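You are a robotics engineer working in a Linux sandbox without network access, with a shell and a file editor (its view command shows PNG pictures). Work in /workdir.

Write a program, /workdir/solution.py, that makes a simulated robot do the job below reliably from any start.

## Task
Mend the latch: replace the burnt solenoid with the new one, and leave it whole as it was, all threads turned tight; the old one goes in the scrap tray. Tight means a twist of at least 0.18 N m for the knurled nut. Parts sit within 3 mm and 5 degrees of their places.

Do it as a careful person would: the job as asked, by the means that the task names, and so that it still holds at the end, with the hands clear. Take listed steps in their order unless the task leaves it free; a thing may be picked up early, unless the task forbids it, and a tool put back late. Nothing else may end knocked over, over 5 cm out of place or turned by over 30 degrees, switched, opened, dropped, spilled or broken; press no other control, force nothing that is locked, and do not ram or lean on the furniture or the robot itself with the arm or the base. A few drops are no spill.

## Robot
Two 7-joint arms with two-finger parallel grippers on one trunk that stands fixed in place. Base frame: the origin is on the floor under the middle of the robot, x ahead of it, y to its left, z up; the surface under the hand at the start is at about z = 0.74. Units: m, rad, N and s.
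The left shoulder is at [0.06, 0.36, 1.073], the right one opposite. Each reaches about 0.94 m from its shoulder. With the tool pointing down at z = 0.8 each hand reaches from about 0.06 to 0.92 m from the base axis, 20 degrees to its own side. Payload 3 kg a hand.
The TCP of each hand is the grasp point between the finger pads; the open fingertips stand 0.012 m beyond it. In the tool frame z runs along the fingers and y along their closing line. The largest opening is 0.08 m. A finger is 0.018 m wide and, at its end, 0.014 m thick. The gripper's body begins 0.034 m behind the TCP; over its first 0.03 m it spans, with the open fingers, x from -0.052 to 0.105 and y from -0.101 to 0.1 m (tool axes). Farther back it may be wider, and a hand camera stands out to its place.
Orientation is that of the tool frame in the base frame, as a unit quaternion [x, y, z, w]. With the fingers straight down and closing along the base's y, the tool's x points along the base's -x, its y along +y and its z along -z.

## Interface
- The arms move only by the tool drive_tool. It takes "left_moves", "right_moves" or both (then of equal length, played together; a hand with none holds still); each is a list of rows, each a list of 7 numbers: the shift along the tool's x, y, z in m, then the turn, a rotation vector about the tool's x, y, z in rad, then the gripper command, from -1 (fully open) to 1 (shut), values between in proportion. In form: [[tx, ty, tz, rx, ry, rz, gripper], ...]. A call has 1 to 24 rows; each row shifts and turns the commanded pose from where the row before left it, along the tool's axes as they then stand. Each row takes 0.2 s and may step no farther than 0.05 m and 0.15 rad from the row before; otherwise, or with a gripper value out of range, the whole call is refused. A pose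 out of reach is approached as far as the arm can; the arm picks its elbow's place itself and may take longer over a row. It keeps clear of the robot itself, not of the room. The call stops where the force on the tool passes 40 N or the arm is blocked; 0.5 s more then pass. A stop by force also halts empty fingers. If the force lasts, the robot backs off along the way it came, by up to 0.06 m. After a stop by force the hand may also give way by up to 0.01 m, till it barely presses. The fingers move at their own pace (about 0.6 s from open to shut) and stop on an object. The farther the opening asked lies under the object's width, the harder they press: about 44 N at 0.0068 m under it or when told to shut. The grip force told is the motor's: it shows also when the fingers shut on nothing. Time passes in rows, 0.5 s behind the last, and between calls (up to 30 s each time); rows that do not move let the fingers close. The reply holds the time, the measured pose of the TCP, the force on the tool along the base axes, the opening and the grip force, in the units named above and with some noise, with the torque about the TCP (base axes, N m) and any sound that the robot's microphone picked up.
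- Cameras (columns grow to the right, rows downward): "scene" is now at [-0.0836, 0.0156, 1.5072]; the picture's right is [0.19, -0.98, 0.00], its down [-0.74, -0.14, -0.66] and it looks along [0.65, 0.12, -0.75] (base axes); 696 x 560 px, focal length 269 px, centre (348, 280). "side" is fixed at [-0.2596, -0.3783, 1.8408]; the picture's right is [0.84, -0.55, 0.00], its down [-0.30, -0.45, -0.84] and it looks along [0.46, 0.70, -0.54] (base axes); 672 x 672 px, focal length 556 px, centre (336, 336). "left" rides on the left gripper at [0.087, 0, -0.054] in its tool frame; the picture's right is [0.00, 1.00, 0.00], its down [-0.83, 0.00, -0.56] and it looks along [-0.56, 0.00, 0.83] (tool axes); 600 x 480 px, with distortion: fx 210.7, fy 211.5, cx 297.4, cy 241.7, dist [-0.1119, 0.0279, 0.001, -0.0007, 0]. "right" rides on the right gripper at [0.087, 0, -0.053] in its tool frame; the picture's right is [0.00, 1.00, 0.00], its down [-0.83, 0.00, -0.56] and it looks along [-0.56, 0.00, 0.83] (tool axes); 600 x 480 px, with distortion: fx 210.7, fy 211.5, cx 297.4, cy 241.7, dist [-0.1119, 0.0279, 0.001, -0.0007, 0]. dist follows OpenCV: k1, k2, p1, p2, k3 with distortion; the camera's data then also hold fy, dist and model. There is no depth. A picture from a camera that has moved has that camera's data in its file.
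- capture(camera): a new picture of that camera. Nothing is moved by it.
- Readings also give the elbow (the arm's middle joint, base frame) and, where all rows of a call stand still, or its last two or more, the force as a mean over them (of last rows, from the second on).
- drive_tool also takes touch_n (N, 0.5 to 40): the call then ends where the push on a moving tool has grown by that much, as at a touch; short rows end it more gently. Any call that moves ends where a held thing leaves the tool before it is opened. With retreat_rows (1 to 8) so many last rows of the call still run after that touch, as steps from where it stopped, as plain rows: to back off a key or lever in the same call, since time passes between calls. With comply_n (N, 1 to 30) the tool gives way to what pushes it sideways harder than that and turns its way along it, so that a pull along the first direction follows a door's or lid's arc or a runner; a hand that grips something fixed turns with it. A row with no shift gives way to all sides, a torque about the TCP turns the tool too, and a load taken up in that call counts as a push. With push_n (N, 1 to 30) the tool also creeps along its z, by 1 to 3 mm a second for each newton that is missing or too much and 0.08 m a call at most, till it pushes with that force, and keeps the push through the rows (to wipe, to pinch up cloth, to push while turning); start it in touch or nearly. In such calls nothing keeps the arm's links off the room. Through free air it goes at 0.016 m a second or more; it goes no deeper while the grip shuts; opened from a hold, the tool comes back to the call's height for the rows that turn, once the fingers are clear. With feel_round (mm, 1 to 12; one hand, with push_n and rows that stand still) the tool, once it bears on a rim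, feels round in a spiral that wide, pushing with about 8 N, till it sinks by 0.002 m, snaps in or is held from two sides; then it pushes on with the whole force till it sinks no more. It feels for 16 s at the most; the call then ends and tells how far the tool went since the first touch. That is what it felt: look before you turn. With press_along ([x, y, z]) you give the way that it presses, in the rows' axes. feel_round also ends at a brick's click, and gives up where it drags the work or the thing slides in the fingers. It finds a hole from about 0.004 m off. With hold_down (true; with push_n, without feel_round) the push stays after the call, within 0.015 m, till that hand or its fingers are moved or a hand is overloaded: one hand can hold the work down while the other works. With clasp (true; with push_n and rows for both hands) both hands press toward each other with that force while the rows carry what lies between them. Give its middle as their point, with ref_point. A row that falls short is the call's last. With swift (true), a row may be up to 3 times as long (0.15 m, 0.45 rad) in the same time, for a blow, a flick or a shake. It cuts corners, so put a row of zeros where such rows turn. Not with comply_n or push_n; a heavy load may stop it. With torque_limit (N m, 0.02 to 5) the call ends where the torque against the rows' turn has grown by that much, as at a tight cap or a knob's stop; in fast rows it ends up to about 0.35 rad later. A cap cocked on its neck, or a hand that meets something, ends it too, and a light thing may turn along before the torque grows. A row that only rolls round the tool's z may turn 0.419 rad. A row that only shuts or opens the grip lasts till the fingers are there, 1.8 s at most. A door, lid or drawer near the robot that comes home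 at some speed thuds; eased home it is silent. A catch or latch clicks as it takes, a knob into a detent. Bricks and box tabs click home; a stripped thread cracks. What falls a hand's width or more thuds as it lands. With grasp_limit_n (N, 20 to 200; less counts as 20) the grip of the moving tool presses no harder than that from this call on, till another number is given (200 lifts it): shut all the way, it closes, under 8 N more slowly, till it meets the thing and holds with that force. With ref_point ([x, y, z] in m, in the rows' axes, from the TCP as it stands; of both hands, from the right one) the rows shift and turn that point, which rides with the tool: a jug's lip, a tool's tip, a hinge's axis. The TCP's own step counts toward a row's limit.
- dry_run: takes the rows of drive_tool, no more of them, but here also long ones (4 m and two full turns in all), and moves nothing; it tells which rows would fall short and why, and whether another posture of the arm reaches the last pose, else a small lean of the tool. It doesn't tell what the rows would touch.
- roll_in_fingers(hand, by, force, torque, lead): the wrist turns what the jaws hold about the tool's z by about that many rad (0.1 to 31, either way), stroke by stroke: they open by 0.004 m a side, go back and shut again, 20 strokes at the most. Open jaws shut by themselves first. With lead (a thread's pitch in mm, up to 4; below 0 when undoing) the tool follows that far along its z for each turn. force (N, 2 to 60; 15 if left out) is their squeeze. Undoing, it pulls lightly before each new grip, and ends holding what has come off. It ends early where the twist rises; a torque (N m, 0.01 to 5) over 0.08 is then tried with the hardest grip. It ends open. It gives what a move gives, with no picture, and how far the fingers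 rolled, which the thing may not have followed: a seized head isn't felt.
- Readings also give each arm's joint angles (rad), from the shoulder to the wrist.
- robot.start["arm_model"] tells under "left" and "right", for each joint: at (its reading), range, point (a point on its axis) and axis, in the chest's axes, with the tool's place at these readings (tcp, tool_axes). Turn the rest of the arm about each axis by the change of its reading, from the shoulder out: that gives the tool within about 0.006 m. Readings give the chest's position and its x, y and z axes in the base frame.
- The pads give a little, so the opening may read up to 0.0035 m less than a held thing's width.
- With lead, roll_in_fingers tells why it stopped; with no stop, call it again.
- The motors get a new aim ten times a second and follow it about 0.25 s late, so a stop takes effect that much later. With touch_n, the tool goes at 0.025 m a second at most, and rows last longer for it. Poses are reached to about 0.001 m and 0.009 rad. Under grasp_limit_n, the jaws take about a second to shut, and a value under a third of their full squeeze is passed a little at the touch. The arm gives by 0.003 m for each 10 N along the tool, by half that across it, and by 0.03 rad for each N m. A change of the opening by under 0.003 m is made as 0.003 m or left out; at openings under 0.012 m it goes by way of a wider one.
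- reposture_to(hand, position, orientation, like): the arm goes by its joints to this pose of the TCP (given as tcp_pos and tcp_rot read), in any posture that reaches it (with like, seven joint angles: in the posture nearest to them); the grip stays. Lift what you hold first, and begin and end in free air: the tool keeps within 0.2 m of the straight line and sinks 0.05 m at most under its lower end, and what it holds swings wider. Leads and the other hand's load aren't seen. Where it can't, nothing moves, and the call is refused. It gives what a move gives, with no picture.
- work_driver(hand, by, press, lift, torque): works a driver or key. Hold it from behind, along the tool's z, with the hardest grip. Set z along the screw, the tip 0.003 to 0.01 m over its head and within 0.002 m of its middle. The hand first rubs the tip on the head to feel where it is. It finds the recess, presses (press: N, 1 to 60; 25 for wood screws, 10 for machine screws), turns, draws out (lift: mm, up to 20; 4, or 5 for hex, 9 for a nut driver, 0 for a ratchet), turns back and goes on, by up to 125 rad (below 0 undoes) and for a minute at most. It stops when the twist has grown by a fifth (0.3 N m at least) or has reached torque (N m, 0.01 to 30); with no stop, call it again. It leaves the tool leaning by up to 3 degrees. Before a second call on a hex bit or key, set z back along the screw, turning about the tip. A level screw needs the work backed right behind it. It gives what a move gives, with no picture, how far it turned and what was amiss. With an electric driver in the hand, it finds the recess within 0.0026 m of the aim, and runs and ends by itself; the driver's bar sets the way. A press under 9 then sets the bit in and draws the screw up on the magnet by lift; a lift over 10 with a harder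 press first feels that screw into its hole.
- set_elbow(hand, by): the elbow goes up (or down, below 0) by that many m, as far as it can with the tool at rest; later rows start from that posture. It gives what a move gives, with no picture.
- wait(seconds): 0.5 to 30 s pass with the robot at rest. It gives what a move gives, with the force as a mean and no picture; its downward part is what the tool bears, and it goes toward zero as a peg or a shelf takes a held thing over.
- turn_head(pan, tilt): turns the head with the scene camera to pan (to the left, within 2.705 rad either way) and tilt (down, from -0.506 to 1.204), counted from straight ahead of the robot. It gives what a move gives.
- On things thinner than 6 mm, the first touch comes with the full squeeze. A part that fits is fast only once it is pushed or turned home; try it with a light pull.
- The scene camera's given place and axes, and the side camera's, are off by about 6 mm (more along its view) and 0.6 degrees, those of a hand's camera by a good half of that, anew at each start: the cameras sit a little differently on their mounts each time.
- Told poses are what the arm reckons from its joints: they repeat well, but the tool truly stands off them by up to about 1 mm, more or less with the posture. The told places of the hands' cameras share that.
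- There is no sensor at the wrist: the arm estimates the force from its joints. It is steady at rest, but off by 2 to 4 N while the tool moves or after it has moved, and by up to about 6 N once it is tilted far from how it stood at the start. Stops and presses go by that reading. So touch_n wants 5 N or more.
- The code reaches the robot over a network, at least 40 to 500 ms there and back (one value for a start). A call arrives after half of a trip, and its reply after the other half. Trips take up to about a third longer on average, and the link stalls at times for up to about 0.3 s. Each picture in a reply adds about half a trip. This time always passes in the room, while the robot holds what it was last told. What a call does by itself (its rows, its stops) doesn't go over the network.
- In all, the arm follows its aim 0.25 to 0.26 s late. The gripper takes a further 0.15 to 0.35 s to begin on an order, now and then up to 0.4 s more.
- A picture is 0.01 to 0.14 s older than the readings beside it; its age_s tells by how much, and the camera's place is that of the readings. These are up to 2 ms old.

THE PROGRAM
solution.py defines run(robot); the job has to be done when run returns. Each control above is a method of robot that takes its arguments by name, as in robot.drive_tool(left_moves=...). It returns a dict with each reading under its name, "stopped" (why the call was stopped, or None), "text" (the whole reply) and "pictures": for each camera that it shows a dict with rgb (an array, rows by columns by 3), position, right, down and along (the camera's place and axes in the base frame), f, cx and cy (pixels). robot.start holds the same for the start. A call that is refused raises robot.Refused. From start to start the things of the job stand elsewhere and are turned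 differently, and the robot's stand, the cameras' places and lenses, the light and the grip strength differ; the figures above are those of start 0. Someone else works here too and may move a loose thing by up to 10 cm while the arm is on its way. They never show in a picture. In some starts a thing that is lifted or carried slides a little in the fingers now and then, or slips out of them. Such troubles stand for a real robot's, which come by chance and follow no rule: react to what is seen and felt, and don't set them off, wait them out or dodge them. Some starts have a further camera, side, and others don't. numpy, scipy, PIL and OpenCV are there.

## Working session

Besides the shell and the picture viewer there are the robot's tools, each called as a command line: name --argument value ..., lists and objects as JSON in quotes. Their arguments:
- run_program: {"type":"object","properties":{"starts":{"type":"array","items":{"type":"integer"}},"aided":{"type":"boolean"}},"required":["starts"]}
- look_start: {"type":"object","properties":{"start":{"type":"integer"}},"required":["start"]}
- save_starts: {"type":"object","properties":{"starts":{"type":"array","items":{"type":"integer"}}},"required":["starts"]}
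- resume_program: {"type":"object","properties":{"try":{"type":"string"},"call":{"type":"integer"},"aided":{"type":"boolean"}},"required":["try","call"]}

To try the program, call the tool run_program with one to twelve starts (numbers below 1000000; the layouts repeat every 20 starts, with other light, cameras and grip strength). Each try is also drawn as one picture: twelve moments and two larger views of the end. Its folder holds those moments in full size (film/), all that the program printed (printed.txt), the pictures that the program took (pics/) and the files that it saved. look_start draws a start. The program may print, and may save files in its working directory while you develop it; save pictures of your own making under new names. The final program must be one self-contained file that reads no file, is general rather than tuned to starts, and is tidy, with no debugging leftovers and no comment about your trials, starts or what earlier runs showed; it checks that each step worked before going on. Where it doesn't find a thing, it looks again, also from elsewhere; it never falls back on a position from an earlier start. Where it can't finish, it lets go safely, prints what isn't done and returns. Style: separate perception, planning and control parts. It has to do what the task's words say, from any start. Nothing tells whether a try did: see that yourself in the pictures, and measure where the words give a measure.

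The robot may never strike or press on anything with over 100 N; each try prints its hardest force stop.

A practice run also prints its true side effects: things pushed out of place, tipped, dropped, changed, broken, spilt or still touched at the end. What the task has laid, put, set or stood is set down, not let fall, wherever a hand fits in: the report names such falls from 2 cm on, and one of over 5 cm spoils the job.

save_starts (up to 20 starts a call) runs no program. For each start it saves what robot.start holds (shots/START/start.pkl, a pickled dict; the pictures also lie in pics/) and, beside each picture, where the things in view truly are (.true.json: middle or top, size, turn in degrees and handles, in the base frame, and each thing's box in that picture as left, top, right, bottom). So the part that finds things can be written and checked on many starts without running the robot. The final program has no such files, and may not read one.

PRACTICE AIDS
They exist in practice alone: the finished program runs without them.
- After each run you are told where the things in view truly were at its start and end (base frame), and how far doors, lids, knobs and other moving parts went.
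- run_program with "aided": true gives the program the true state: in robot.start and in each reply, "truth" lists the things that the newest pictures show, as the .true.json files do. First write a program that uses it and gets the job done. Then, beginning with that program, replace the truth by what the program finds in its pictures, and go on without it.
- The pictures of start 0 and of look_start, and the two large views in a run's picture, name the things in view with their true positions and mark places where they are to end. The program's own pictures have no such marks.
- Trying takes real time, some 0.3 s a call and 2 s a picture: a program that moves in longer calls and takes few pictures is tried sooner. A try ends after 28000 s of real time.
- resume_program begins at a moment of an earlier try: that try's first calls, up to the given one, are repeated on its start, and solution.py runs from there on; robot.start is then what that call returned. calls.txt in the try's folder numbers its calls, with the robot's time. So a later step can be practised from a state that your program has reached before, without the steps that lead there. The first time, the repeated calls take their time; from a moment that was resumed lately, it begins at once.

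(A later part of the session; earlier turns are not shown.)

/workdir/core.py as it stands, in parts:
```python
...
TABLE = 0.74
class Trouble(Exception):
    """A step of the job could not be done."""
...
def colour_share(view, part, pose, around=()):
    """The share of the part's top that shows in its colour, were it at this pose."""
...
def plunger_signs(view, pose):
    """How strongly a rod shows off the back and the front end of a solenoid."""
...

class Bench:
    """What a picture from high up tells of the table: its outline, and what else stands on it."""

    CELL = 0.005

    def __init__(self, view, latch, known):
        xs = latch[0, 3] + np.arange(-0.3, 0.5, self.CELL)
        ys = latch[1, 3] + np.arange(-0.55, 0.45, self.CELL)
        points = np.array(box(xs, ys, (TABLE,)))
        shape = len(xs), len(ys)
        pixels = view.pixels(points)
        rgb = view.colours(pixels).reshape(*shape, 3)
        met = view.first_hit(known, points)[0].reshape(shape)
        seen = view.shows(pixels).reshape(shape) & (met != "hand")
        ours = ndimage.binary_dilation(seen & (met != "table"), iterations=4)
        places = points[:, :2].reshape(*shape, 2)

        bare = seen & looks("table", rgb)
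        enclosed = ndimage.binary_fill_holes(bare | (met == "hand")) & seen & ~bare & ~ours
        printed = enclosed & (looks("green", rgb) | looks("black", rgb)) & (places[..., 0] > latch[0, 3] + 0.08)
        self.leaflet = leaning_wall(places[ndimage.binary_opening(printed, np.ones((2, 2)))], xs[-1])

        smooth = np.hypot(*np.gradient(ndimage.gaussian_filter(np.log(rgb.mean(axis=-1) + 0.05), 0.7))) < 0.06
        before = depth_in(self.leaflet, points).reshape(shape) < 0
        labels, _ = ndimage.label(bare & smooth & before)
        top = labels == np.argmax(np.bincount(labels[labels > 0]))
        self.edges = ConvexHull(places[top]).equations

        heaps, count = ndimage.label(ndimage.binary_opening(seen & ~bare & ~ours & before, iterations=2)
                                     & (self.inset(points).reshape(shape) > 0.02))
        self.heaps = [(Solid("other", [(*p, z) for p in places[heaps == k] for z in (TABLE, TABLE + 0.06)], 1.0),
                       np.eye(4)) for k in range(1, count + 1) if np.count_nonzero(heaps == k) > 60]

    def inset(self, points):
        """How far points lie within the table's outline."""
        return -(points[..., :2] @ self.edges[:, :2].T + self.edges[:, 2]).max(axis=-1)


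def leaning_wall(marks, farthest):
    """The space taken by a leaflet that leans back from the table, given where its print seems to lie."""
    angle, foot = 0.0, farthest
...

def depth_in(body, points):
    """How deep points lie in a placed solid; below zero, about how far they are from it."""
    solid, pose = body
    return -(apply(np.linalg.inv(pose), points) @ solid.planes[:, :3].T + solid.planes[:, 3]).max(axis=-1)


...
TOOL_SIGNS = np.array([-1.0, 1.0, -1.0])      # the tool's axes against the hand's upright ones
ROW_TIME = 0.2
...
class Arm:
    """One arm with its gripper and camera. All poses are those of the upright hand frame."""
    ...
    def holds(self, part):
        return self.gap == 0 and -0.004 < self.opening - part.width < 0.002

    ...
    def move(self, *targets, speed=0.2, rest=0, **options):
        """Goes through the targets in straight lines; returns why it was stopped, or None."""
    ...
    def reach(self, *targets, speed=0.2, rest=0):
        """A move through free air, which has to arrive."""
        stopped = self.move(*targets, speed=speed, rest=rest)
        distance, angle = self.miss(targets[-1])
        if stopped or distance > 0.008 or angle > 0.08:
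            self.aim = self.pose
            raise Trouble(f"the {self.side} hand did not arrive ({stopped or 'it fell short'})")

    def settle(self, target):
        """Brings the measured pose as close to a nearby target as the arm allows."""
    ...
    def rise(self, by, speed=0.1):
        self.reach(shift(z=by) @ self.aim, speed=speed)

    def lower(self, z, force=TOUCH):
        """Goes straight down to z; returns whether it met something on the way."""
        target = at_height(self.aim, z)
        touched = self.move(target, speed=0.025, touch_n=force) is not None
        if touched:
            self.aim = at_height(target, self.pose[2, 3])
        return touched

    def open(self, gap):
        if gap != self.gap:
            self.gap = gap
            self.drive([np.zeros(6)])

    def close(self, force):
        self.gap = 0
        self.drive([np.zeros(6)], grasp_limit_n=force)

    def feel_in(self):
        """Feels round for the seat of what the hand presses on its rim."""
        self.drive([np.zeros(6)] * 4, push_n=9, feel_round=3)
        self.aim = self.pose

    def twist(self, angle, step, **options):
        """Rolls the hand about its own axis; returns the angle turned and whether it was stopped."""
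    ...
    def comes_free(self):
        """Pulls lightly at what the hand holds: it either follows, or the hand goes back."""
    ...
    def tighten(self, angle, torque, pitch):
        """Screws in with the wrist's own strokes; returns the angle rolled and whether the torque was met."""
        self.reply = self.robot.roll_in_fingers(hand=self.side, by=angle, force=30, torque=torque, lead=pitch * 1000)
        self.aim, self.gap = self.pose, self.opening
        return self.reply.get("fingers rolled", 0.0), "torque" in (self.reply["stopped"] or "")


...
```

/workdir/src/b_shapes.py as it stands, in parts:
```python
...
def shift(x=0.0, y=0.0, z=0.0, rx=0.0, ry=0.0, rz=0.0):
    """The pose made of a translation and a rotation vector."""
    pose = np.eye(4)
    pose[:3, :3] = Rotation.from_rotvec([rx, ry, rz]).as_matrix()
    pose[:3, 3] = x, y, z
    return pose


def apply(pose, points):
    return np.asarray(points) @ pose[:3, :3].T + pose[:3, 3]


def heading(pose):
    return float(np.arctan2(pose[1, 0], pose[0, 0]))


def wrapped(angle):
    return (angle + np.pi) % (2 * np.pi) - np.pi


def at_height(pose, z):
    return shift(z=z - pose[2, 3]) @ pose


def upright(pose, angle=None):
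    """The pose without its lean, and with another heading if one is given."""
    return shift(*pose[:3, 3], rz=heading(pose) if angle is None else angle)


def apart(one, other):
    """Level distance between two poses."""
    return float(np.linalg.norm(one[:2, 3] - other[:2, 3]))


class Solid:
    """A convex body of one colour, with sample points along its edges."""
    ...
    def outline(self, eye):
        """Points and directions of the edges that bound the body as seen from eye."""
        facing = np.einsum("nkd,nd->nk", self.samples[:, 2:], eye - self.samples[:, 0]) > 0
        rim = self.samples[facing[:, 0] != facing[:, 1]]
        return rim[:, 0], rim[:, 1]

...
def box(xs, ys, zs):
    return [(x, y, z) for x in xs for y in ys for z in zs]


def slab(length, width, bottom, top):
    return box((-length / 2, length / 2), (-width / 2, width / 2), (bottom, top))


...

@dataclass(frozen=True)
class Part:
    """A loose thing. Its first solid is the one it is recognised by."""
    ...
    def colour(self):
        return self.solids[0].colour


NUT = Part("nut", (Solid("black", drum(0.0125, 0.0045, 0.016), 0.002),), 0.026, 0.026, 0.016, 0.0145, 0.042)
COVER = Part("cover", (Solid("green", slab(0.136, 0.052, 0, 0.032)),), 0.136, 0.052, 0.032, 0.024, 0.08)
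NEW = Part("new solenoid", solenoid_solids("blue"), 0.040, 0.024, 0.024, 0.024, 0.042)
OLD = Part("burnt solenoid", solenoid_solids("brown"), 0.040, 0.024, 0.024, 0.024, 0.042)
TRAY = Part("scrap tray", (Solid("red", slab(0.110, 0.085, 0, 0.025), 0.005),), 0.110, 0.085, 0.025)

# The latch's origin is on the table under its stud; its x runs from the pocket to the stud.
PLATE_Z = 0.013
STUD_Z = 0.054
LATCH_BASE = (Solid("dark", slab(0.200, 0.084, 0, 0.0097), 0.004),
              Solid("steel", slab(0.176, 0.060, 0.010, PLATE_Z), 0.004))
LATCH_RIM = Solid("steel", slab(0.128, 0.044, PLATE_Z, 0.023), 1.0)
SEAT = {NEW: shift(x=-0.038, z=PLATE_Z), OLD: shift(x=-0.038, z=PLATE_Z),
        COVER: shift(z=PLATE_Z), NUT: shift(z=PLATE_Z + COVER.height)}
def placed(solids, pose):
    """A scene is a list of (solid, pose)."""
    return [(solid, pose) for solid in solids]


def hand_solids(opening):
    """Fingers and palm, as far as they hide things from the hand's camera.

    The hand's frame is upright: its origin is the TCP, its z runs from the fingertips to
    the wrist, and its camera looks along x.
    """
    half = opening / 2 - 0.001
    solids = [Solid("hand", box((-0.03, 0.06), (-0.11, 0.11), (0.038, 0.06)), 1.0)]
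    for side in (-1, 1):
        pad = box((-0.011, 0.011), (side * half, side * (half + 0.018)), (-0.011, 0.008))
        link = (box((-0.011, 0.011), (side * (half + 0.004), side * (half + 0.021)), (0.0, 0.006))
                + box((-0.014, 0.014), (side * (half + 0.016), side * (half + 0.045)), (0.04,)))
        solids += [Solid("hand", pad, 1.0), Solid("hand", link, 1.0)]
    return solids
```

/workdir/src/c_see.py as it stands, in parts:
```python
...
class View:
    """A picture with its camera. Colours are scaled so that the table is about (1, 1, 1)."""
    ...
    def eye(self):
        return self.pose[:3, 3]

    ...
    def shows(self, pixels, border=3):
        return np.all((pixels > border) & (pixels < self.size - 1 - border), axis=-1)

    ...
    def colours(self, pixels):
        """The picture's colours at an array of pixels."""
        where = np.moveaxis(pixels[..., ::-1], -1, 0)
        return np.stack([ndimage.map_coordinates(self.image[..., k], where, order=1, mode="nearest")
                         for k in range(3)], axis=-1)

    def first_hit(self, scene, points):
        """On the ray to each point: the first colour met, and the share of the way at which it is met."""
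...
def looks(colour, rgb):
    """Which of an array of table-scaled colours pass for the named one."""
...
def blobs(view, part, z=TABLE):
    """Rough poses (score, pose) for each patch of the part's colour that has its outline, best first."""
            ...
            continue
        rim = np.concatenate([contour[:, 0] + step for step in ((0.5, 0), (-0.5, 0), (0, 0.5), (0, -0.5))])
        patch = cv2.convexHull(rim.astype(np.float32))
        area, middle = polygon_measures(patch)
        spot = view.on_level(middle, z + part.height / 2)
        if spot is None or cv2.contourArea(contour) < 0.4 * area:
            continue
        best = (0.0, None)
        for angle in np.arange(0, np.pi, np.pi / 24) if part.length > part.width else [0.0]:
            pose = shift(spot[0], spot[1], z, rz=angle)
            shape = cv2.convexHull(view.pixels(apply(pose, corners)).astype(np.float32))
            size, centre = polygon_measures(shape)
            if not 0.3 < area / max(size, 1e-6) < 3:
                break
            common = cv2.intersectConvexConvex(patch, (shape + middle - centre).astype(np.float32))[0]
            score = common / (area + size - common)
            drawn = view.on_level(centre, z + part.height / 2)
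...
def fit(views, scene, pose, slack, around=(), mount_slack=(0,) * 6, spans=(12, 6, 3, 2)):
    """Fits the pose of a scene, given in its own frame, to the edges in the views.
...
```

View /workdir/tmp/a.png

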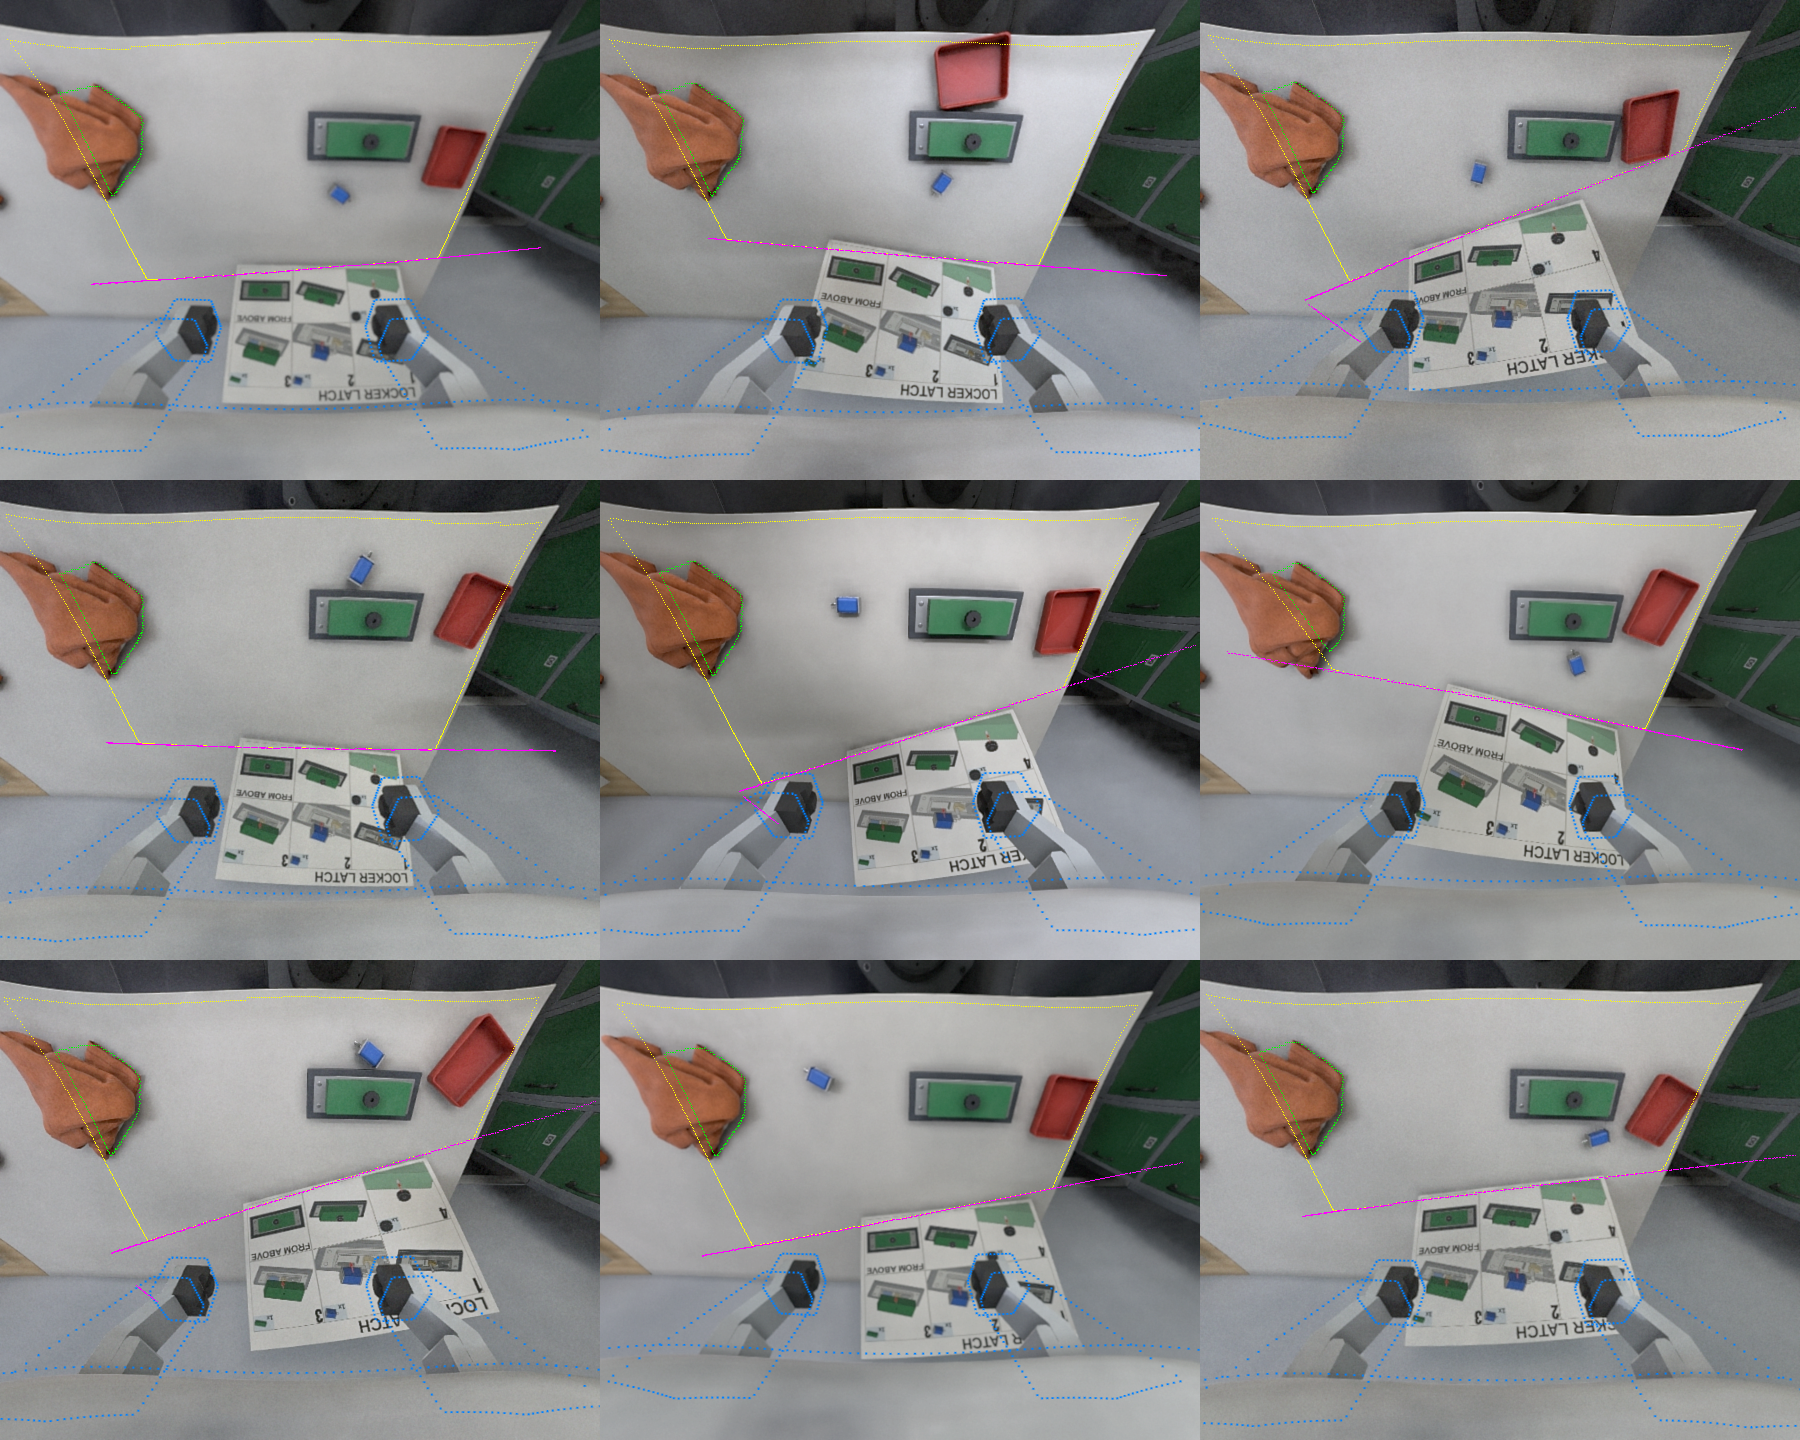

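```bash
cd /workdir; python3 - <<'E'
s=open('src/c_see2.py').read()
a=s.index('class Bench:');b=s.index('def depth_in')
s=s[:a]+'''class Bench:
    """What a picture from high up tells of the table: its outline, and what else stands on it."""

    CELL = 0.005

    def __init__(self, view, latch, known):
        xs = latch[0, 3] + np.arange(-0.3, 0.5, self.CELL)
        ys = latch[1, 3] + np.arange(-0.55, 0.45, self.CELL)
        points = np.array(box(xs, ys, (TABLE,)))
        shape = len(xs), len(ys)
        places = points[:, :2].reshape(*shape, 2)
        pixels = view.pixels(points)
        rgb = view.colours(pixels).reshape(*shape, 3)
        met = view.first_hit(known, points)[0].reshape(shape)
        seen = view.shows(pixels).reshape(shape) & (met != "hand")
        bare = seen & looks("table", rgb)
        other = seen & ~bare & ~ndimage.binary_dilation(seen & (met != "table"), iterations=4)

        printed = (other & ndimage.binary_fill_holes(bare | ~seen & (met == "hand"))
                   & (looks("green", rgb) | looks("black", rgb)) & (places[..., 0] > latch[0, 3] + 0.08))
        self.leaflet = leaflet_body(view, places[ndimage.binary_opening(printed, np.ones((2, 2)))], xs[-1])

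        steepness = np.hypot(*np.gradient(ndimage.gaussian_filter(np.log(rgb.mean(axis=-1) + 0.05), 0.7)))
        before = apply(np.linalg.inv(self.leaflet[1]), points)[:, 0].reshape(shape) < 0
        labels, _ = ndimage.label(bare & before & (steepness < 0.06))
        if not labels.any():
            raise Trouble("the table does not show")
        self.edges = ConvexHull(places[labels == np.argmax(np.bincount(labels[labels > 0]))]).equations

        inside = self.inset(points).reshape(shape) > 0.02
        labels, count = ndimage.label(ndimage.binary_opening(other & inside, iterations=2))
        heaps = [places[labels == k] for k in range(1, count + 1)]
        self.heaps = [(Solid("other", [(*p, z) for p in heap for z in (TABLE, TABLE + 0.06)], 1.0), np.eye(4))
                      for heap in heaps if len(heap) > 150]

    def inset(self, points):
        """How far points lie within the table's outline."""
        return -(points[..., :2] @ self.edges[:, :2].T + self.edges[:, 2]).max(axis=-1)

    def allows(self, view, pose):
        """Whether what a view seems to show at this pose is on the table, and not the leaflet's print."""
        middle = apply(pose, [(0, 0, 0.012)])
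        beyond = apply(np.linalg.inv(self.leaflet[1]), middle)[0, 0]
        return (self.inset(middle)[0] > -0.03 - max(beyond, 0) and beyond < 0.12
                and view.first_hit([self.leaflet], middle)[0][0] != "other")


def leaflet_body(view, marks, farthest):
    """The space taken by the leaflet, which leans back from the table; marks are where its print seems to lie."""
    best = (-1.0, shift(farthest, 0, TABLE), 1.0)
    for angle in np.radians(np.arange(-35, 35.1, 1.5)) if len(marks) > 20 else ():
        turn = shift(z=TABLE, rz=angle)
        depth, side = (marks @ turn[:2, :2]).T
        ends = np.percentile(side[depth < depth.min() + 0.12], (2, 98))
        depths = depth.min() + np.arange(-0.1, 0.005, 0.002)
        middle = ends.mean()
        lines = apply(turn, box(depths, middle + np.linspace(-0.15, 0.15, 31), (0,)))
        light = np.log(view.colours(view.pixels(lines)).mean(axis=-1) + 0.05).reshape(len(depths), -1)
        step = abs(np.median(light[2:] - light[:-2], axis=1))
        if step.max() > best[0]:
            foot = depths[np.argmax(step > 0.7 * step.max())]
            best = (step.max(), turn @ shift(foot, middle), max(0.26, np.ptp(ends) / 2 + 0.04))
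    _, pose, half = best
    return Solid("other", box((0.0, 1.0), (-half, half), (-0.005,)) + box((0.19, 1.0), (-half, half), (0.27,)), 9.0), pose


'''+s[b:]
s+='''def sight(view, part, guess, around, bench):
    """The pose of a part that lies in view, at the guess or elsewhere, or None."""
    model = placed(part.solids, np.eye(4))
    rough = [pose for score, pose in blobs(view, part, guess[2, 3]) if score > 0.35 and bench.allows(view, pose)]
    best, found = 0.5, None
    for pose in [guess] + rough[:3]:
        trial = fit([view], model, pose, (0.01, 0.01, 0, 0, 0, 0.2 * part.long), around)
        if trial.support > best and colour_share(view, part, trial.pose, around) > 0.3:
            best, found = trial.support + 0.05, trial.pose
    if found is not None and abs(wrapped(heading(found) - heading(guess))) > np.pi / 2:
        found = found @ shift(rz=np.pi)
    return found


def in_fingers(view, part, offset, around, resting=False):
    """The pose of a held part in the hand's frame, or None; it may have slid between the pads unless it rests."""
    free = 0.0 if resting else 1.0
    found = fit([view], placed(part.solids, np.eye(4)), view.hand @ offset,
                (0.006, 0.002, 0.006 * free, 0, 0.1 * free, 0.01 * part.long), around)
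    return np.linalg.inv(view.hand) @ found.pose if found.support > 0.45 else None


'''
open('src/c_see2.py','w').write(s)
s=open('src/b_shapes.py').read()
s=s.replace('''        return self.solids[0].colour
''','''        return self.solids[0].colour

    @property
    def long(self):
        """Whether its heading matters."""
        return self.length > self.width
''')
s=s.replace('@dataclass(frozen=True)\nclass Part','@dataclass(frozen=True, eq=False)\nclass Part')
open('src/b_shapes.py','w').write(s)
s=open('src/c_see.py').read()
s=s.replace('if part.length > part.width else [0.0]','if part.long else [0.0]')
open('src/c_see.py','w').write(s)
E
cat > src/d_plan.py <<'E'
# ---------------------------------------------------------------------------
# Planning
# ---------------------------------------------------------------------------

SIDE = {"left": 1, "right": -1}
SHOULDER = {side: np.array([0.06, 0.36 * sign]) for side, sign in SIDE.items()}
REST = {side: shift(0.36, 0.40 * sign, 1.08) for side, sign in SIDE.items()}
WRIST_MIDDLE = np.pi / 4          # by which the middle of the last joint's range points inward
WRIST_RANGE = np.radians(150)
CAMERA_BEHIND = 0.087
CARRY_HEIGHT = 0.04               # of what moves, over the table
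LATCH_BLOCKS = (Solid("other", slab(0.200, 0.084, 0, 0.010), 1.0), Solid("other", slab(0.176, 0.060, 0, PLATE_Z), 1.0),
                Solid("other", slab(0.128, 0.044, 0, 0.023), 1.0), Solid("other", slab(0.012, 0.012, 0, STUD_Z), 1.0))


def bearing(side, pose):
    x, y = pose[:2, 3] - SHOULDER[side]
    return float(np.arctan2(y, x))


def wrist_angle(side, pose):
    """How far the last joint is from the middle of its range at a hand pose."""
    return wrapped(heading(pose) - bearing(side, pose) + SIDE[side] * WRIST_MIDDLE)


def with_wrist(side, pose, angle):
    """The hand pose at the same place that has this wrist angle."""
    return upright(pose, heading(pose) + angle - wrist_angle(side, pose))


def wrist_turn(side, start, goal, wrist):
    """The turn about the vertical between two hand poses that stays within the wrist's range."""
    return wrist_angle(side, goal) - wrist + bearing(side, goal) - bearing(side, start)


def comfortable(side, pose):
    return 0.25 < np.linalg.norm(pose[:2, 3] - SHOULDER[side]) < 0.785 and abs(wrist_angle(side, pose)) < WRIST_RANGE


def extent(part):
    """Half the length and half the width of a part; a solenoid's plunger counts at both ends."""
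    return part.length / 2 + (0.012 if part in (NEW, OLD) else 0), part.width / 2


def block(part):
    length, width = extent(part)
    return Solid("other", slab(2 * length, 2 * width, 0, part.height), 1.0)


def footprint(part):
    return np.array(box(*(np.linspace(-half, half, int(half / 0.007) + 2) for half in extent(part)), (0,)))


def finger_points(gap):
    return np.array([(x, side * (gap / 2 + out * share), z) for z, out in ((-0.012, 0.014), (0.002, 0.019), (0.018, 0.03))
                     for x in (-0.009, 0.009) for side in (-1, 1) for share in (0, 0.5, 1)])


def hand_points(gap):
    """Points on the underside of the hand: fingers, palm and camera."""
    palm = box(np.linspace(-0.052, 0.052, 9), np.linspace(-0.101, 0.101, 17), (0.034,))
    camera = box(np.linspace(-0.105, -0.064, 4), np.linspace(-0.04, 0.04, 7), (0.034,))
    return np.vstack([finger_points(gap), palm, camera])


def room(points, bodies):
    """The least distance of points (in the last but one axis) from placed solids."""
    return np.min([-depth_in(body, points).max(axis=-1) for body in bodies], axis=0)


def cleared(pose, points, bodies, margin=0.012):
    """The pose, raised as far as its points need to keep the margin from the bodies."""
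    lift = TABLE + CARRY_HEIGHT - apply(pose, points)[:, 2].min()
    for solid, place in bodies:
        heights = apply(np.linalg.inv(place) @ pose, points) @ solid.planes[:, :3].T + solid.planes[:, 3]
        lift = max(lift, ((margin - heights) / np.maximum(solid.planes[:, 2], 1e-6)).min(axis=1).max())
    return shift(z=max(lift, 0.0)) @ pose


def route(start, goal, turn, points, bodies, stride):
    """Hand poses from start to goal that pass low over what lies between."""
    count = int(np.ceil(max(apart(start, goal) / stride, abs(turn) / 0.14, 1)))
    poses = [cleared(shift(*(start[:3, 3] + share * (goal[:3, 3] - start[:3, 3])), rz=heading(start) + share * turn),
                     points, bodies) for share in np.linspace(0, 1, count + 1)]
    if count == 1 and apart(start, goal) < 0.01:
        return [goal]
    straight = np.linspace(start[2, 3], goal[2, 3], count + 1)
    lifted = np.array([pose[2, 3] for pose in poses])
    lifted = np.maximum(straight, ndimage.maximum_filter1d(np.where(lifted > straight + 1e-6, lifted, 0), 3))
    poses = [at_height(pose, z) for pose, z in zip(poses, lifted)]
    return poses[int(lifted[0] < straight[0] + 1e-6):] + [goal] * int(lifted[-1] > straight[-1] + 1e-6)


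def viewpoint(side, part, pose, now, points, bodies, shun=None):
    """A hand pose from which the camera looks down on a part, with little turning; not the heading shun."""
    ahead = max(CAMERA_BEHIND - 0.005 - part.length / 2, 0.02)
    options = []
    for turn in np.arange(8) * np.pi / 4:
        angle = (heading(pose) if part.long else heading(now)) + turn
        hand = cleared(upright(pose, angle) @ shift(x=ahead, z=part.height + 0.065), points, bodies)
        cost = (abs(wrist_turn(side, now, hand, wrist_angle(side, now))) / np.pi + 20 * hand[2, 3]
                + part.long * abs(np.sin(turn)) + 100 * (not comfortable(side, hand))
                + 3 * (shun is not None and abs(wrapped(angle - shun)) < 1.2))
        options.append((cost, hand))
    return min(options, key=lambda option: option[0])[1]


@dataclass
class Grasp:
    side: str
    offset: np.ndarray    # the part's pose in the hand's frame
    gap: float
    direct: bool          # whether the part can go to its goal in this grasp


def choose_grasp(part, pose, side, goals, bodies, leaflet):
    """The roomiest grasp from above; if there is one with room enough, one in which that arm reaches a goal."""
    options = []
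    for turn in (0, np.pi) if part.long else np.arange(12) * np.pi / 6:
        for gap, higher in ((part.jaw_gap, 0), (part.width + 0.009, 0), (part.width + 0.009, 0.004)):
            offset = shift(z=-part.grasp_z - higher, rz=turn)
            hand = upright(pose) @ np.linalg.inv(offset)
            points = apply(hand, hand_points(gap))
            space = min(room(points, bodies) / 0.003, room(points, [leaflet]) / 0.02 + 0.5, 1)
            for arm in (arm for arm in SIDE if comfortable(arm, hand)):
                direct = arm == side and (not part.long or any(comfortable(arm, goal @ np.linalg.inv(offset))
                                                               for goal in goals))
                ease = -0.05 * abs(wrist_angle(arm, hand)) - 0.2 * (gap != part.jaw_gap) - 20 * higher
                options.append((space + 0.9 * direct + 0.2 * (arm == side) + ease, Grasp(arm, offset, gap, direct)))
    if not options:
        raise Trouble(f"the {part.name} is out of reach")
    return max(options, key=lambda option: option[0])[1]


def parking_place(part, side, offset, now, seat, bodies, bench):
    """A free place on the table for a held part, from which the right arm can take it to its seat."""
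    spots = np.array(box(seat[0, 3] + np.arange(-0.16, 0.24, 0.02), seat[1, 3] + np.arange(-0.4, 0.3, 0.02), (TABLE,)))
    spots = spots[bench.inset(spots) > 0.03]
    options = []
    for turn in np.arange(-3, 5) * np.pi / 4:
        rotation = shift(rz=heading(seat) + turn)
        hand = upright(rotation @ np.linalg.inv(offset))
        again = rotation @ shift(z=part.grasp_z)
        ground = np.vstack([apply(rotation, footprint(part)), apply(again, finger_points(part.jaw_gap)[:12])])
        ground = spots[:, None] + ground * (1, 1, 0) + (0, 0, 0.002)
        whole = spots[:, None] + apply(hand, hand_points(part.jaw_gap))
        space = np.min([bench.inset(ground).min(axis=1) / 0.07, room(ground, bodies) / 0.04,
                        room(whole, [bench.leaflet]) / 0.07, room(whole, bodies) / 0.003], axis=0)
        merit = np.minimum(space, 1) - np.linalg.norm(spots[:, :2] - now[:2, 3], axis=1) - 0.08 * abs(turn)
        for k in np.argsort(-merit)[:200]:
            if space[k] > 0.1 and comfortable(side, shift(*spots[k]) @ hand):
                options.append((merit[k] + comfortable("right", shift(*spots[k]) @ again), shift(*spots[k]) @ rotation))
    if not options:
        raise Trouble(f"there is no room to put the {part.name} down")
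    return max(options, key=lambda option: option[0])[1]


def tray_places(tray):
    """Poses of a solenoid in the tray: in its middle, and aslant to leave room for plunger and fingers."""
    return [tray @ shift(z=0.004, rz=np.radians(angle)) for angle in (55, 125, 235, 305)]


E
cat > src/f_job.py <<'E'
# ---------------------------------------------------------------------------
# The job
# ---------------------------------------------------------------------------

PITCH = 0.001
THREAD = 0.006            # how far the nut rises before it is free
NUT_TORQUE = 0.3
STROKE = np.radians(270)
GRIP = {NUT: 40, COVER: 35, NEW: 40, OLD: 40}


@dataclass
class Hold:
    arm: Arm
    part: Part
    offset: np.ndarray        # the part's pose in the hand's frame
    seen: np.ndarray = None   # what the camera made of that pose when the part was taken


class Job:
    def __init__(self, robot):
        self.robot = robot
        self.arms = {side: Arm(robot, side) for side in SIDE}
        self.right = self.arms["right"]
        self.latch = None
        self.bench = None
        self.where = {}           # the last known pose of each part
        self.seated = set()       # the parts that sit in the latch
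        self.hold = None

    # The steps, in their order

    def steps(self):
        return [("find the latch and the parts", self.survey),
                ("take the nut off", self.remove_nut),
                ("take the cover off", self.remove_cover),
                ("put the burnt solenoid in the scrap tray", self.scrap_old),
                ("fit the new solenoid", lambda: self.install(NEW)),
                ("put the cover back", lambda: self.install(COVER)),
                ("turn the nut tight", self.refit_nut),
                ("take the hands away", self.withdraw)]

    def survey(self):
        """Finds the latch, calibrates the right camera on it and maps the table."""
        arm = self.right
        self.rest(self.arms["left"])
        high, latch = self.find_latch()
        closed = latch_scene({COVER, NUT})
        views = [high]
        for z, turn in ((0.16, -np.pi / 2), (0.10, np.pi / 2), (0.09, 0)):
            hand = latch @ shift(z=z, rz=turn)
            arm.reach(upright(hand, heading(arm.aim)), hand, rest=2)
            views.append(arm.look())
        mount_slack = (0.003, 0.003, 0.008, 0.007, 0.007, 0.007)
        found = fit(views, closed, latch, (0.01, 0.01, 0, 0, 0, 0.05), (), mount_slack, (24, 14, 8, 4, 2, 2))
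        if found.support < 0.6:
            raise Trouble("the latch does not look as expected")

        arm.open(NUT.jaw_gap)
        top = found.pose @ SEAT[NUT] @ shift(z=FINGERTIP)
        arm.reach(shift(z=0.02) @ top, speed=0.1)
        if not arm.lower(top[2, 3] - 0.006) or arm.pose[2, 3] > top[2, 3] + 0.004:
            raise Trouble("the cover's top is not where it seemed")
        latch = shift(z=arm.pose[2, 3] - top[2, 3]) @ found.pose
        arm.rise(NUT.grasp_z - FINGERTIP)
        found = fit(views, closed, latch, (0.002, 0.002, 0, 0, 0, 0.01), (), mount_slack, (4, 2, 2))
        self.latch, arm.mount = found.pose, found.mount
        self.seated = {NUT, COVER, OLD}
        self.where = {part: self.seat(part) for part in self.seated}

        trays = [pose for score, pose in blobs(high, TRAY)[:1] if score > 0.6]
        self.bench = Bench(high, self.latch, self.scene() + [(TRAY.solids[0], pose) for pose in trays])
        for part in (TRAY, NEW):
            self.where.update((part, pose) for pose in self.candidates(high, part)[:1])

    def remove_nut(self):
        arm = self.right
        pose = self.locate(NUT, arm)
        if NUT in self.seated:
            self.unscrew()
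        elif self.out_of_the_way(NUT, pose):
            return
        else:
            self.pick(NUT, "right", [])
        self.park()

    def remove_cover(self):
        if COVER in self.seated or not self.out_of_the_way(COVER, self.locate(COVER, self.right)):
            self.pick(COVER, "right", [self.seat(COVER)])
            self.park()
        if OLD in self.seated:
            self.find_pocket()

    def scrap_old(self):
        if TRAY not in self.where:
            self.locate(TRAY, self.right)
        side = min(SIDE, key=lambda side: np.linalg.norm(self.where[TRAY][:2, 3] - SHOULDER[side]))
        self.fetch(OLD, side, tray_places(self.where[TRAY]))
        arm = self.hold.arm
        for _ in range(4):
            tray = self.where[TRAY]
            place = self.handiest(tray_places(tray))
            self.travel(arm, self.hand_at(place, TRAY.height + 0.01), rest=1)
            seen = sight(self.look(arm), TRAY, tray, self.scene(TRAY), self.bench)
            self.where[TRAY] = self.locate(TRAY, arm) if seen is None else seen
            if apart(self.where[TRAY], tray) < 0.012:
                break
        else:
            raise Trouble("the tray does not stay in its place")
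        self.set_down(self.handiest(tray_places(self.where[TRAY])), TRAY.height + 0.005)
        self.check_tray(arm)

    def install(self, part):
        self.fetch(part, "right", [self.seat(part)])
        if part in self.seated:
            return
        self.insert(self.seat(part), 0.002)
        self.release()
        self.locate(part, self.right)
        if part not in self.seated:
            raise Trouble(f"the {part.name} does not sit in its place")

    def refit_nut(self):
        arm = self.right
        wound = with_wrist("right", self.seat(NUT), STROKE / 2 + 0.15)
        self.fetch(NUT, "right", [wound])
        if NUT in self.seated:
            self.grip_nut(shift(z=THREAD + NUT.grasp_z) @ wound)
        else:
            self.hold.offset = self.hold.offset @ shift(rz=-heading(self.hold.offset))
            self.hold.seen = self.hold.seen @ shift(rz=-heading(self.hold.seen))
            self.insert(shift(z=THREAD) @ wound, 0.0013)
        self.screw_on()

    def withdraw(self):
        for arm in self.arms.values():
            self.rest(arm)

    # Looking

    def seat(self, part):
        return self.latch @ SEAT[part]

    def scene(self, *without):
        """What the cameras should see, but for the given and the held parts."""
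        held = self.hold and self.hold.part
        loose = [body for part, pose in self.where.items() if part not in (*without, held, TRAY)
                 for body in placed(part.solids, pose)]
        return placed((*LATCH_BASE, LATCH_RIM), self.latch) + loose

    def look(self, arm):
        return arm.look()

    def find_latch(self):
        """Looks down on the latch from high up; returns that view and the latch's rough pose."""
        arm = self.right
        for rough in self.latch_hints():
            arm.reach(at_height(arm.aim, max(arm.aim[2, 3], REST["right"][2, 3])),
                      shift(rough[0, 3] + 0.037, rough[1, 3] - 0.12, 1.10), rest=1)
            view = arm.look()
            for score, pose in blobs(view, COVER, TABLE + PLATE_Z):
                if score > 0.8 and apart(pose, rough) < 0.04:
                    latch = at_height(upright(pose, heading(pose) % np.pi), TABLE)
                    return view, fit([view], latch_scene({COVER, NUT}), latch, (0.01, 0.01, 0, 0, 0, 0.1), spans=(4, 2)).pose
        raise Trouble("the latch is nowhere to be seen")

    def latch_hints(self):
        """Places where the head's camera sees something like the cover."""
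        for view in self.head_views():
            yield from (pose for score, pose in blobs(view, COVER, TABLE + PLATE_Z)[:2]
                        if score > 0.8 and comfortable("right", upright(pose, 0)))

    def head_views(self):
        yield View(self.robot.capture(camera="scene")["pictures"]["scene"])
        self.withdraw()
        for pan in (0.0, 0.4, -0.4):
            self.robot.turn_head(pan=pan, tilt=0.95)
            yield View(self.robot.capture(camera="scene")["pictures"]["scene"])

    def candidates(self, view, part):
        return [pose for score, pose in blobs(view, part) if score > 0.45 and self.bench.allows(view, pose)]

    def searches(self, part, arm):
        """Rough poses for a part: the last known one, then what shows from high up and from the head."""
        if part in self.where:
            yield self.where[part]
        for sideways in (0.0, 0.17 * SIDE[arm.side]):
            self.travel(arm, shift(self.latch[0, 3] + 0.03, self.latch[1, 3] + sideways, 1.05), rest=1)
            yield from self.candidates(self.look(arm), part)[:2]
        if not self.hold:
            for view in self.head_views():
                yield from self.candidates(view, part)[:1]

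    def locate(self, part, arm):
        """Finds a part and looks at it from right above; returns its pose."""
        if part in self.seated:
            return self.seat(part)
        for guess in self.searches(part, arm):
            pose = self.look_closely(part, arm, guess)
            if pose is not None:
                self.where[part] = pose
                return pose
        raise Trouble(f"the {part.name} is nowhere to be seen")

    def look_closely(self, part, arm, guess):
        shun = None
        for _ in range(5):
            hand = viewpoint(arm.side, part, guess, arm.aim, self.moving_points(arm), self.bodies(), shun)
            if not comfortable(arm.side, hand) and not self.hold:
                arm = self.arms["left" if arm.side == "right" else "right"]
                hand = viewpoint(arm.side, part, guess, arm.aim, self.moving_points(arm), self.bodies(), shun)
            if not comfortable(arm.side, hand):
                return None
            self.travel(arm, hand, rest=1)
            view = self.look(arm)
            if part in SEAT and apart(guess, self.seat(part)) < 0.08 and sits(view, part, self.seat(part), self.scene(part)):
                self.seated.add(part)
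                return self.seat(part)
            pose = sight(view, part, at_height(guess, TABLE), self.scene(part), self.bench)
            if pose is None and shun is not None:
                return None
            if pose is not None and apart(pose, guess) > 0.025:
                guess = pose
                continue
            if pose is not None and part is NEW:
                pose = plunger_ahead(view, pose)
            if pose is not None:
                return pose
            shun = heading(hand)
        return None

    def find_pocket(self):
        """Looks into the open latch for the burnt solenoid, which tells which way round the latch is."""
        arm = self.right
        for turn in (0, -np.pi / 2):
            self.travel(arm, self.latch @ shift(z=0.1, rz=turn), rest=1)
            view = self.look(arm)
            ends = [self.latch, self.latch @ shift(rz=np.pi)]
            shares = [colour_share(view, OLD, end @ SEAT[OLD]) for end in ends]
            if max(shares) > min(shares) + 0.3:
                if shares[1] > shares[0]:
                    self.latch = ends[1]
                    self.where[COVER] = self.where[COVER] @ shift(rz=np.pi)
                self.where[OLD] = self.seat(OLD)
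                return
        raise Trouble("the burnt solenoid does not show in the latch")

    def check_tray(self, arm):
        place = self.where[OLD]
        self.travel(arm, upright(place, heading(arm.aim)) @ shift(x=0.04, z=0.09), rest=1)
        view = self.look(arm)
        tray = sight(view, TRAY, self.where[TRAY], self.scene(), self.bench)
        if tray is None or not filled(view, tray):
            raise Trouble("the burnt solenoid does not show in the tray")
        self.where[TRAY] = tray

    def check_hold(self, view):
        """Follows a small slide of the held part between the pads; a larger one needs a new grasp."""
        hold = self.hold
        seen = in_fingers(view, hold.part, hold.seen, self.scene())
        if seen is None:
            raise Trouble(f"the {hold.part.name} does not show in the fingers as it was taken")
        offset = seen @ np.linalg.inv(hold.seen) @ hold.offset
        lean = Rotation.from_matrix((np.linalg.inv(upright(offset)) @ offset)[:3, :3]).magnitude()
        slide = np.linalg.norm(offset[:3, 3] - hold.offset[:3, 3])
        if lean > 0.05 or slide > 0.0012:
            hold.offset, hold.seen = offset, seen
        if lean > 0.05 or slide > 0.005:
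            raise Trouble(f"the {hold.part.name} has slid in the fingers")

    # Moving

    def bodies(self, *without, leaflet=True):
        """What the hands must keep clear of."""
        held = self.hold and self.hold.part
        parts = [(block(part), pose) for part, pose in self.where.items() if part not in (*without, held)]
        return placed(LATCH_BLOCKS, self.latch) + parts + self.bench.heaps + [self.bench.leaflet] * leaflet

    def moving_points(self, arm):
        points = hand_points(arm.opening)
        if self.hold and self.hold.arm is arm:
            points = np.vstack([points, apply(self.hold.offset, footprint(self.hold.part))])
        return points

    def rest(self, arm):
        rest = REST[arm.side]
        if apart(arm.aim, rest) < 0.01:
            return
        if self.bench:
            self.go(arm, rest)
        else:
            arm.reach(at_height(upright(arm.aim), rest[2, 3]), rest)

    def travel(self, arm, goal, rest=0):
        for other in self.arms.values():
            if other is not arm:
                self.rest(other)
        self.go(arm, goal, rest)

    def go(self, arm, goal, rest=0):
        speed = 0.12 if self.hold and self.hold.arm is arm else 0.24
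        turn = wrist_turn(arm.side, arm.aim, goal, arm.wrist)
        way = route(arm.aim, goal, turn, self.moving_points(arm), self.bodies(), 0.8 * speed * ROW_TIME)
        arm.reach(*way, speed=speed, rest=rest)
        if self.hold and not self.hold.arm.holds(self.hold.part):
            raise Trouble(f"the {self.hold.part.name} has slipped out")

    # Taking and putting

    def out_of_the_way(self, part, pose):
        return (part not in self.seated
                and room(apply(shift(z=0.002) @ pose, footprint(part)), self.bodies(part)) > 0.015)

    def hand_at(self, pose, above=0.0):
        """The hand pose that puts the held part's lowest point this far above a pose."""
        offset = self.hold.offset
        level = at_height(upright(offset), apply(offset, footprint(self.hold.part))[:, 2].min())
        return shift(z=above) @ pose @ np.linalg.inv(level)

    def handiest(self, places):
        arm = self.hold.arm

        def cost(place):
            hand = self.hand_at(place)
            space = room(apply(hand, hand_points(OLD.jaw_gap)), self.bodies(TRAY))
            return (100 * (not comfortable(arm.side, hand)) - 500 * min(space, 0.004)
                    - 100 * min(room(apply(hand, hand_points(OLD.jaw_gap)), [self.bench.leaflet]), 0.02)
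                    + abs(wrist_turn(arm.side, arm.aim, hand, arm.wrist)))

        return min(places, key=cost)

    def fetch(self, part, side, goals):
        """Takes a part so that this arm can bring it to a goal, by way of the table if need be."""
        for _ in range(3):
            if part is not OLD and self.locate(part, self.arms[side]) is not None and part in self.seated:
                return
            if self.pick(part, side, goals, located=part is not OLD).direct:
                return
            self.park()
        raise Trouble(f"the {part.name} cannot be taken the right way round")

    def pick(self, part, side, goals, located=False):
        """Grips a part from above and lifts it clear of where it lay."""
        for _ in range(4):
            pose = self.where[part] if located else self.locate(part, self.arms[side])
            located = False
            others = self.bodies(part, leaflet=False)
            grasp = choose_grasp(part, pose, side, goals, others, self.bench.leaflet)
            arm, to_hand = self.arms[grasp.side], np.linalg.inv(grasp.offset)
            arm.open(grasp.gap)
            above = shift(z=part.height - part.grasp_z + FINGERTIP + 0.02)
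            self.travel(arm, above @ pose @ to_hand, rest=1)
            if part in self.seated:
                break
            view = self.look(arm)
            seen = sight(view, part, pose, self.scene(part), self.bench)
            if seen is not None:
                self.where[part] = seen
                backward = part is NEW and plunger_signs(view, seen)[0] > 0.12
                if apart(seen, pose) < 0.004 and abs(wrapped(heading(seen) - heading(pose))) < 0.1 and not backward:
                    pose = seen
                    break
        else:
            raise Trouble(f"the {part.name} does not stay in its place")

        hand = pose @ to_hand
        arm.settle(above @ hand)
        if arm.lower(hand[2, 3]) and arm.pose[2, 3] > hand[2, 3] + 0.004:
            raise Trouble(f"the hand met something on its way to the {part.name}")
        arm.close(GRIP[part])
        if not arm.holds(part):
            raise Trouble(f"the fingers did not close on the {part.name}")
        self.hold = Hold(arm, part, np.linalg.inv(arm.pose) @ pose)
        if part not in self.seated and part is not OLD and grasp.direct:
            view = self.look(arm)
            offset = in_fingers(view, part, grasp.offset, self.scene(), resting=True)
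            if offset is None:
                raise Trouble(f"the {part.name} does not show in the fingers")
            self.hold.offset = offset
            self.hold.seen = in_fingers(view, part, offset, self.scene())
        self.lift_out()
        return grasp

    def lift_out(self):
        arm, part = self.hold.arm, self.hold.part
        depth = {COVER: STUD_Z - PLATE_Z + 0.004, NUT: 0.006}.get(part, 0.016) if part in self.seated else 0.008
        self.seated.discard(part)
        arm.rise(depth, speed=0.025)

    def park(self):
        hold = self.hold
        place = parking_place(hold.part, hold.arm.side, hold.offset, hold.arm.aim, self.seat(hold.part),
                              self.bodies(leaflet=False), self.bench)
        self.set_down(place, 0.02)

    def set_down(self, place, above):
        arm, part = self.hold.arm, self.hold.part
        hand = self.hand_at(place)
        self.travel(arm, shift(z=above) @ hand)
        touched = arm.lower(hand[2, 3] - 0.012)
        if not arm.holds(part):
            raise Trouble(f"the {part.name} has slipped out")
        if not touched or arm.pose[2, 3] > hand[2, 3] + 0.012:
            raise Trouble(f"the {part.name} did not come to rest where it should")
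        self.release(place)

    def release(self, place=None):
        arm, part = self.hold.arm, self.hold.part
        self.where[part] = upright(arm.pose @ self.hold.offset) if place is None else place
        self.hold = None
        arm.open(part.width + 0.014)
        arm.rise(part.height - part.grasp_z + FINGERTIP + 0.015)

    def insert(self, seat, tolerance):
        """Lowers the held part to its seat, feeling for the way in where it does not go at once."""
        arm, part = self.hold.arm, self.hold.part
        rim = (0.023 if part is NEW else STUD_Z) + self.latch[2, 3] - seat[2, 3]
        for _ in range(3):
            self.travel(arm, self.hand_at(seat, rim + 0.008), rest=2)
            self.check_hold(self.look(arm))
            hand = self.hand_at(seat)
            arm.settle(shift(z=rim + 0.008) @ hand)
            touched = arm.lower(hand[2, 3] - 0.005)
            if arm.holds(part) and arm.pose[2, 3] > hand[2, 3] + tolerance:
                touched = arm.lower(hand[2, 3] - 0.005, 12)
            if arm.holds(part) and arm.pose[2, 3] > hand[2, 3] + tolerance:
                arm.feel_in()
            if not arm.holds(part):
                raise Trouble(f"the {part.name} has slipped out")
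            if touched and arm.pose[2, 3] < hand[2, 3] + tolerance:
                return
            arm.reach(at_height(upright(arm.pose), hand[2, 3] + rim + 0.008), speed=0.025)
        raise Trouble(f"the {part.name} does not go into its place")

    # The nut

    def grip_nut(self, hand):
        arm = self.right
        arm.open(NUT.jaw_gap)
        if apart(arm.aim, hand) > 0.003 or arm.aim[2, 3] > hand[2, 3] + 0.008:
            self.travel(arm, at_height(hand, self.seat(NUT)[2, 3] + 0.045))
            arm.settle(arm.aim)
            if arm.lower(hand[2, 3]):
                raise Trouble("the hand met something on its way to the nut")
        else:
            arm.reach(upright(hand, heading(arm.aim)), hand)
        arm.close(GRIP[NUT])
        if not arm.holds(NUT):
            self.seated.discard(NUT)
            raise Trouble("the fingers did not close on the nut")

    def unscrew(self):
        arm = self.right
        start = with_wrist("right", self.seat(NUT) @ shift(z=NUT.grasp_z), -STROKE / 2)
        for stroke in range(14):
            self.grip_nut(shift(z=min(stroke * STROKE / (2 * np.pi) * PITCH, THREAD)) @ start)
            arm.twist(STROKE, 0.4)
            if arm.comes_free():
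                self.hold = Hold(arm, NUT, shift(z=-NUT.grasp_z))
                return self.lift_out()
        raise Trouble("the nut does not come off")

    def screw_on(self):
        """Starts the nut on its thread under a light push, runs it down and turns it tight."""
        arm = self.right
        turned, stopped = arm.twist(-STROKE - 0.3, 0.2, push_n=6, torque_limit=0.25)
        if arm.comes_free():
            self.hold = self.hold or Hold(arm, NUT, shift(z=-NUT.grasp_z))
            self.lift_out()
            raise Trouble("the nut did not catch its thread")
        self.hold = None
        self.seated.add(NUT)
        self.where[NUT] = self.seat(NUT)
        start = with_wrist("right", self.seat(NUT) @ shift(z=NUT.grasp_z), STROKE / 2)
        for _ in range(14):
            left = THREAD + turned / (2 * np.pi) * PITCH
            self.grip_nut(shift(z=max(left - 0.0004, 0)) @ start)
            angle, stopped = arm.twist(-STROKE, 0.4 if left > 0.0012 else 0.2, torque_limit=0.2)
            turned += angle
            if stopped and left < 0.002 or left < -0.001:
                break
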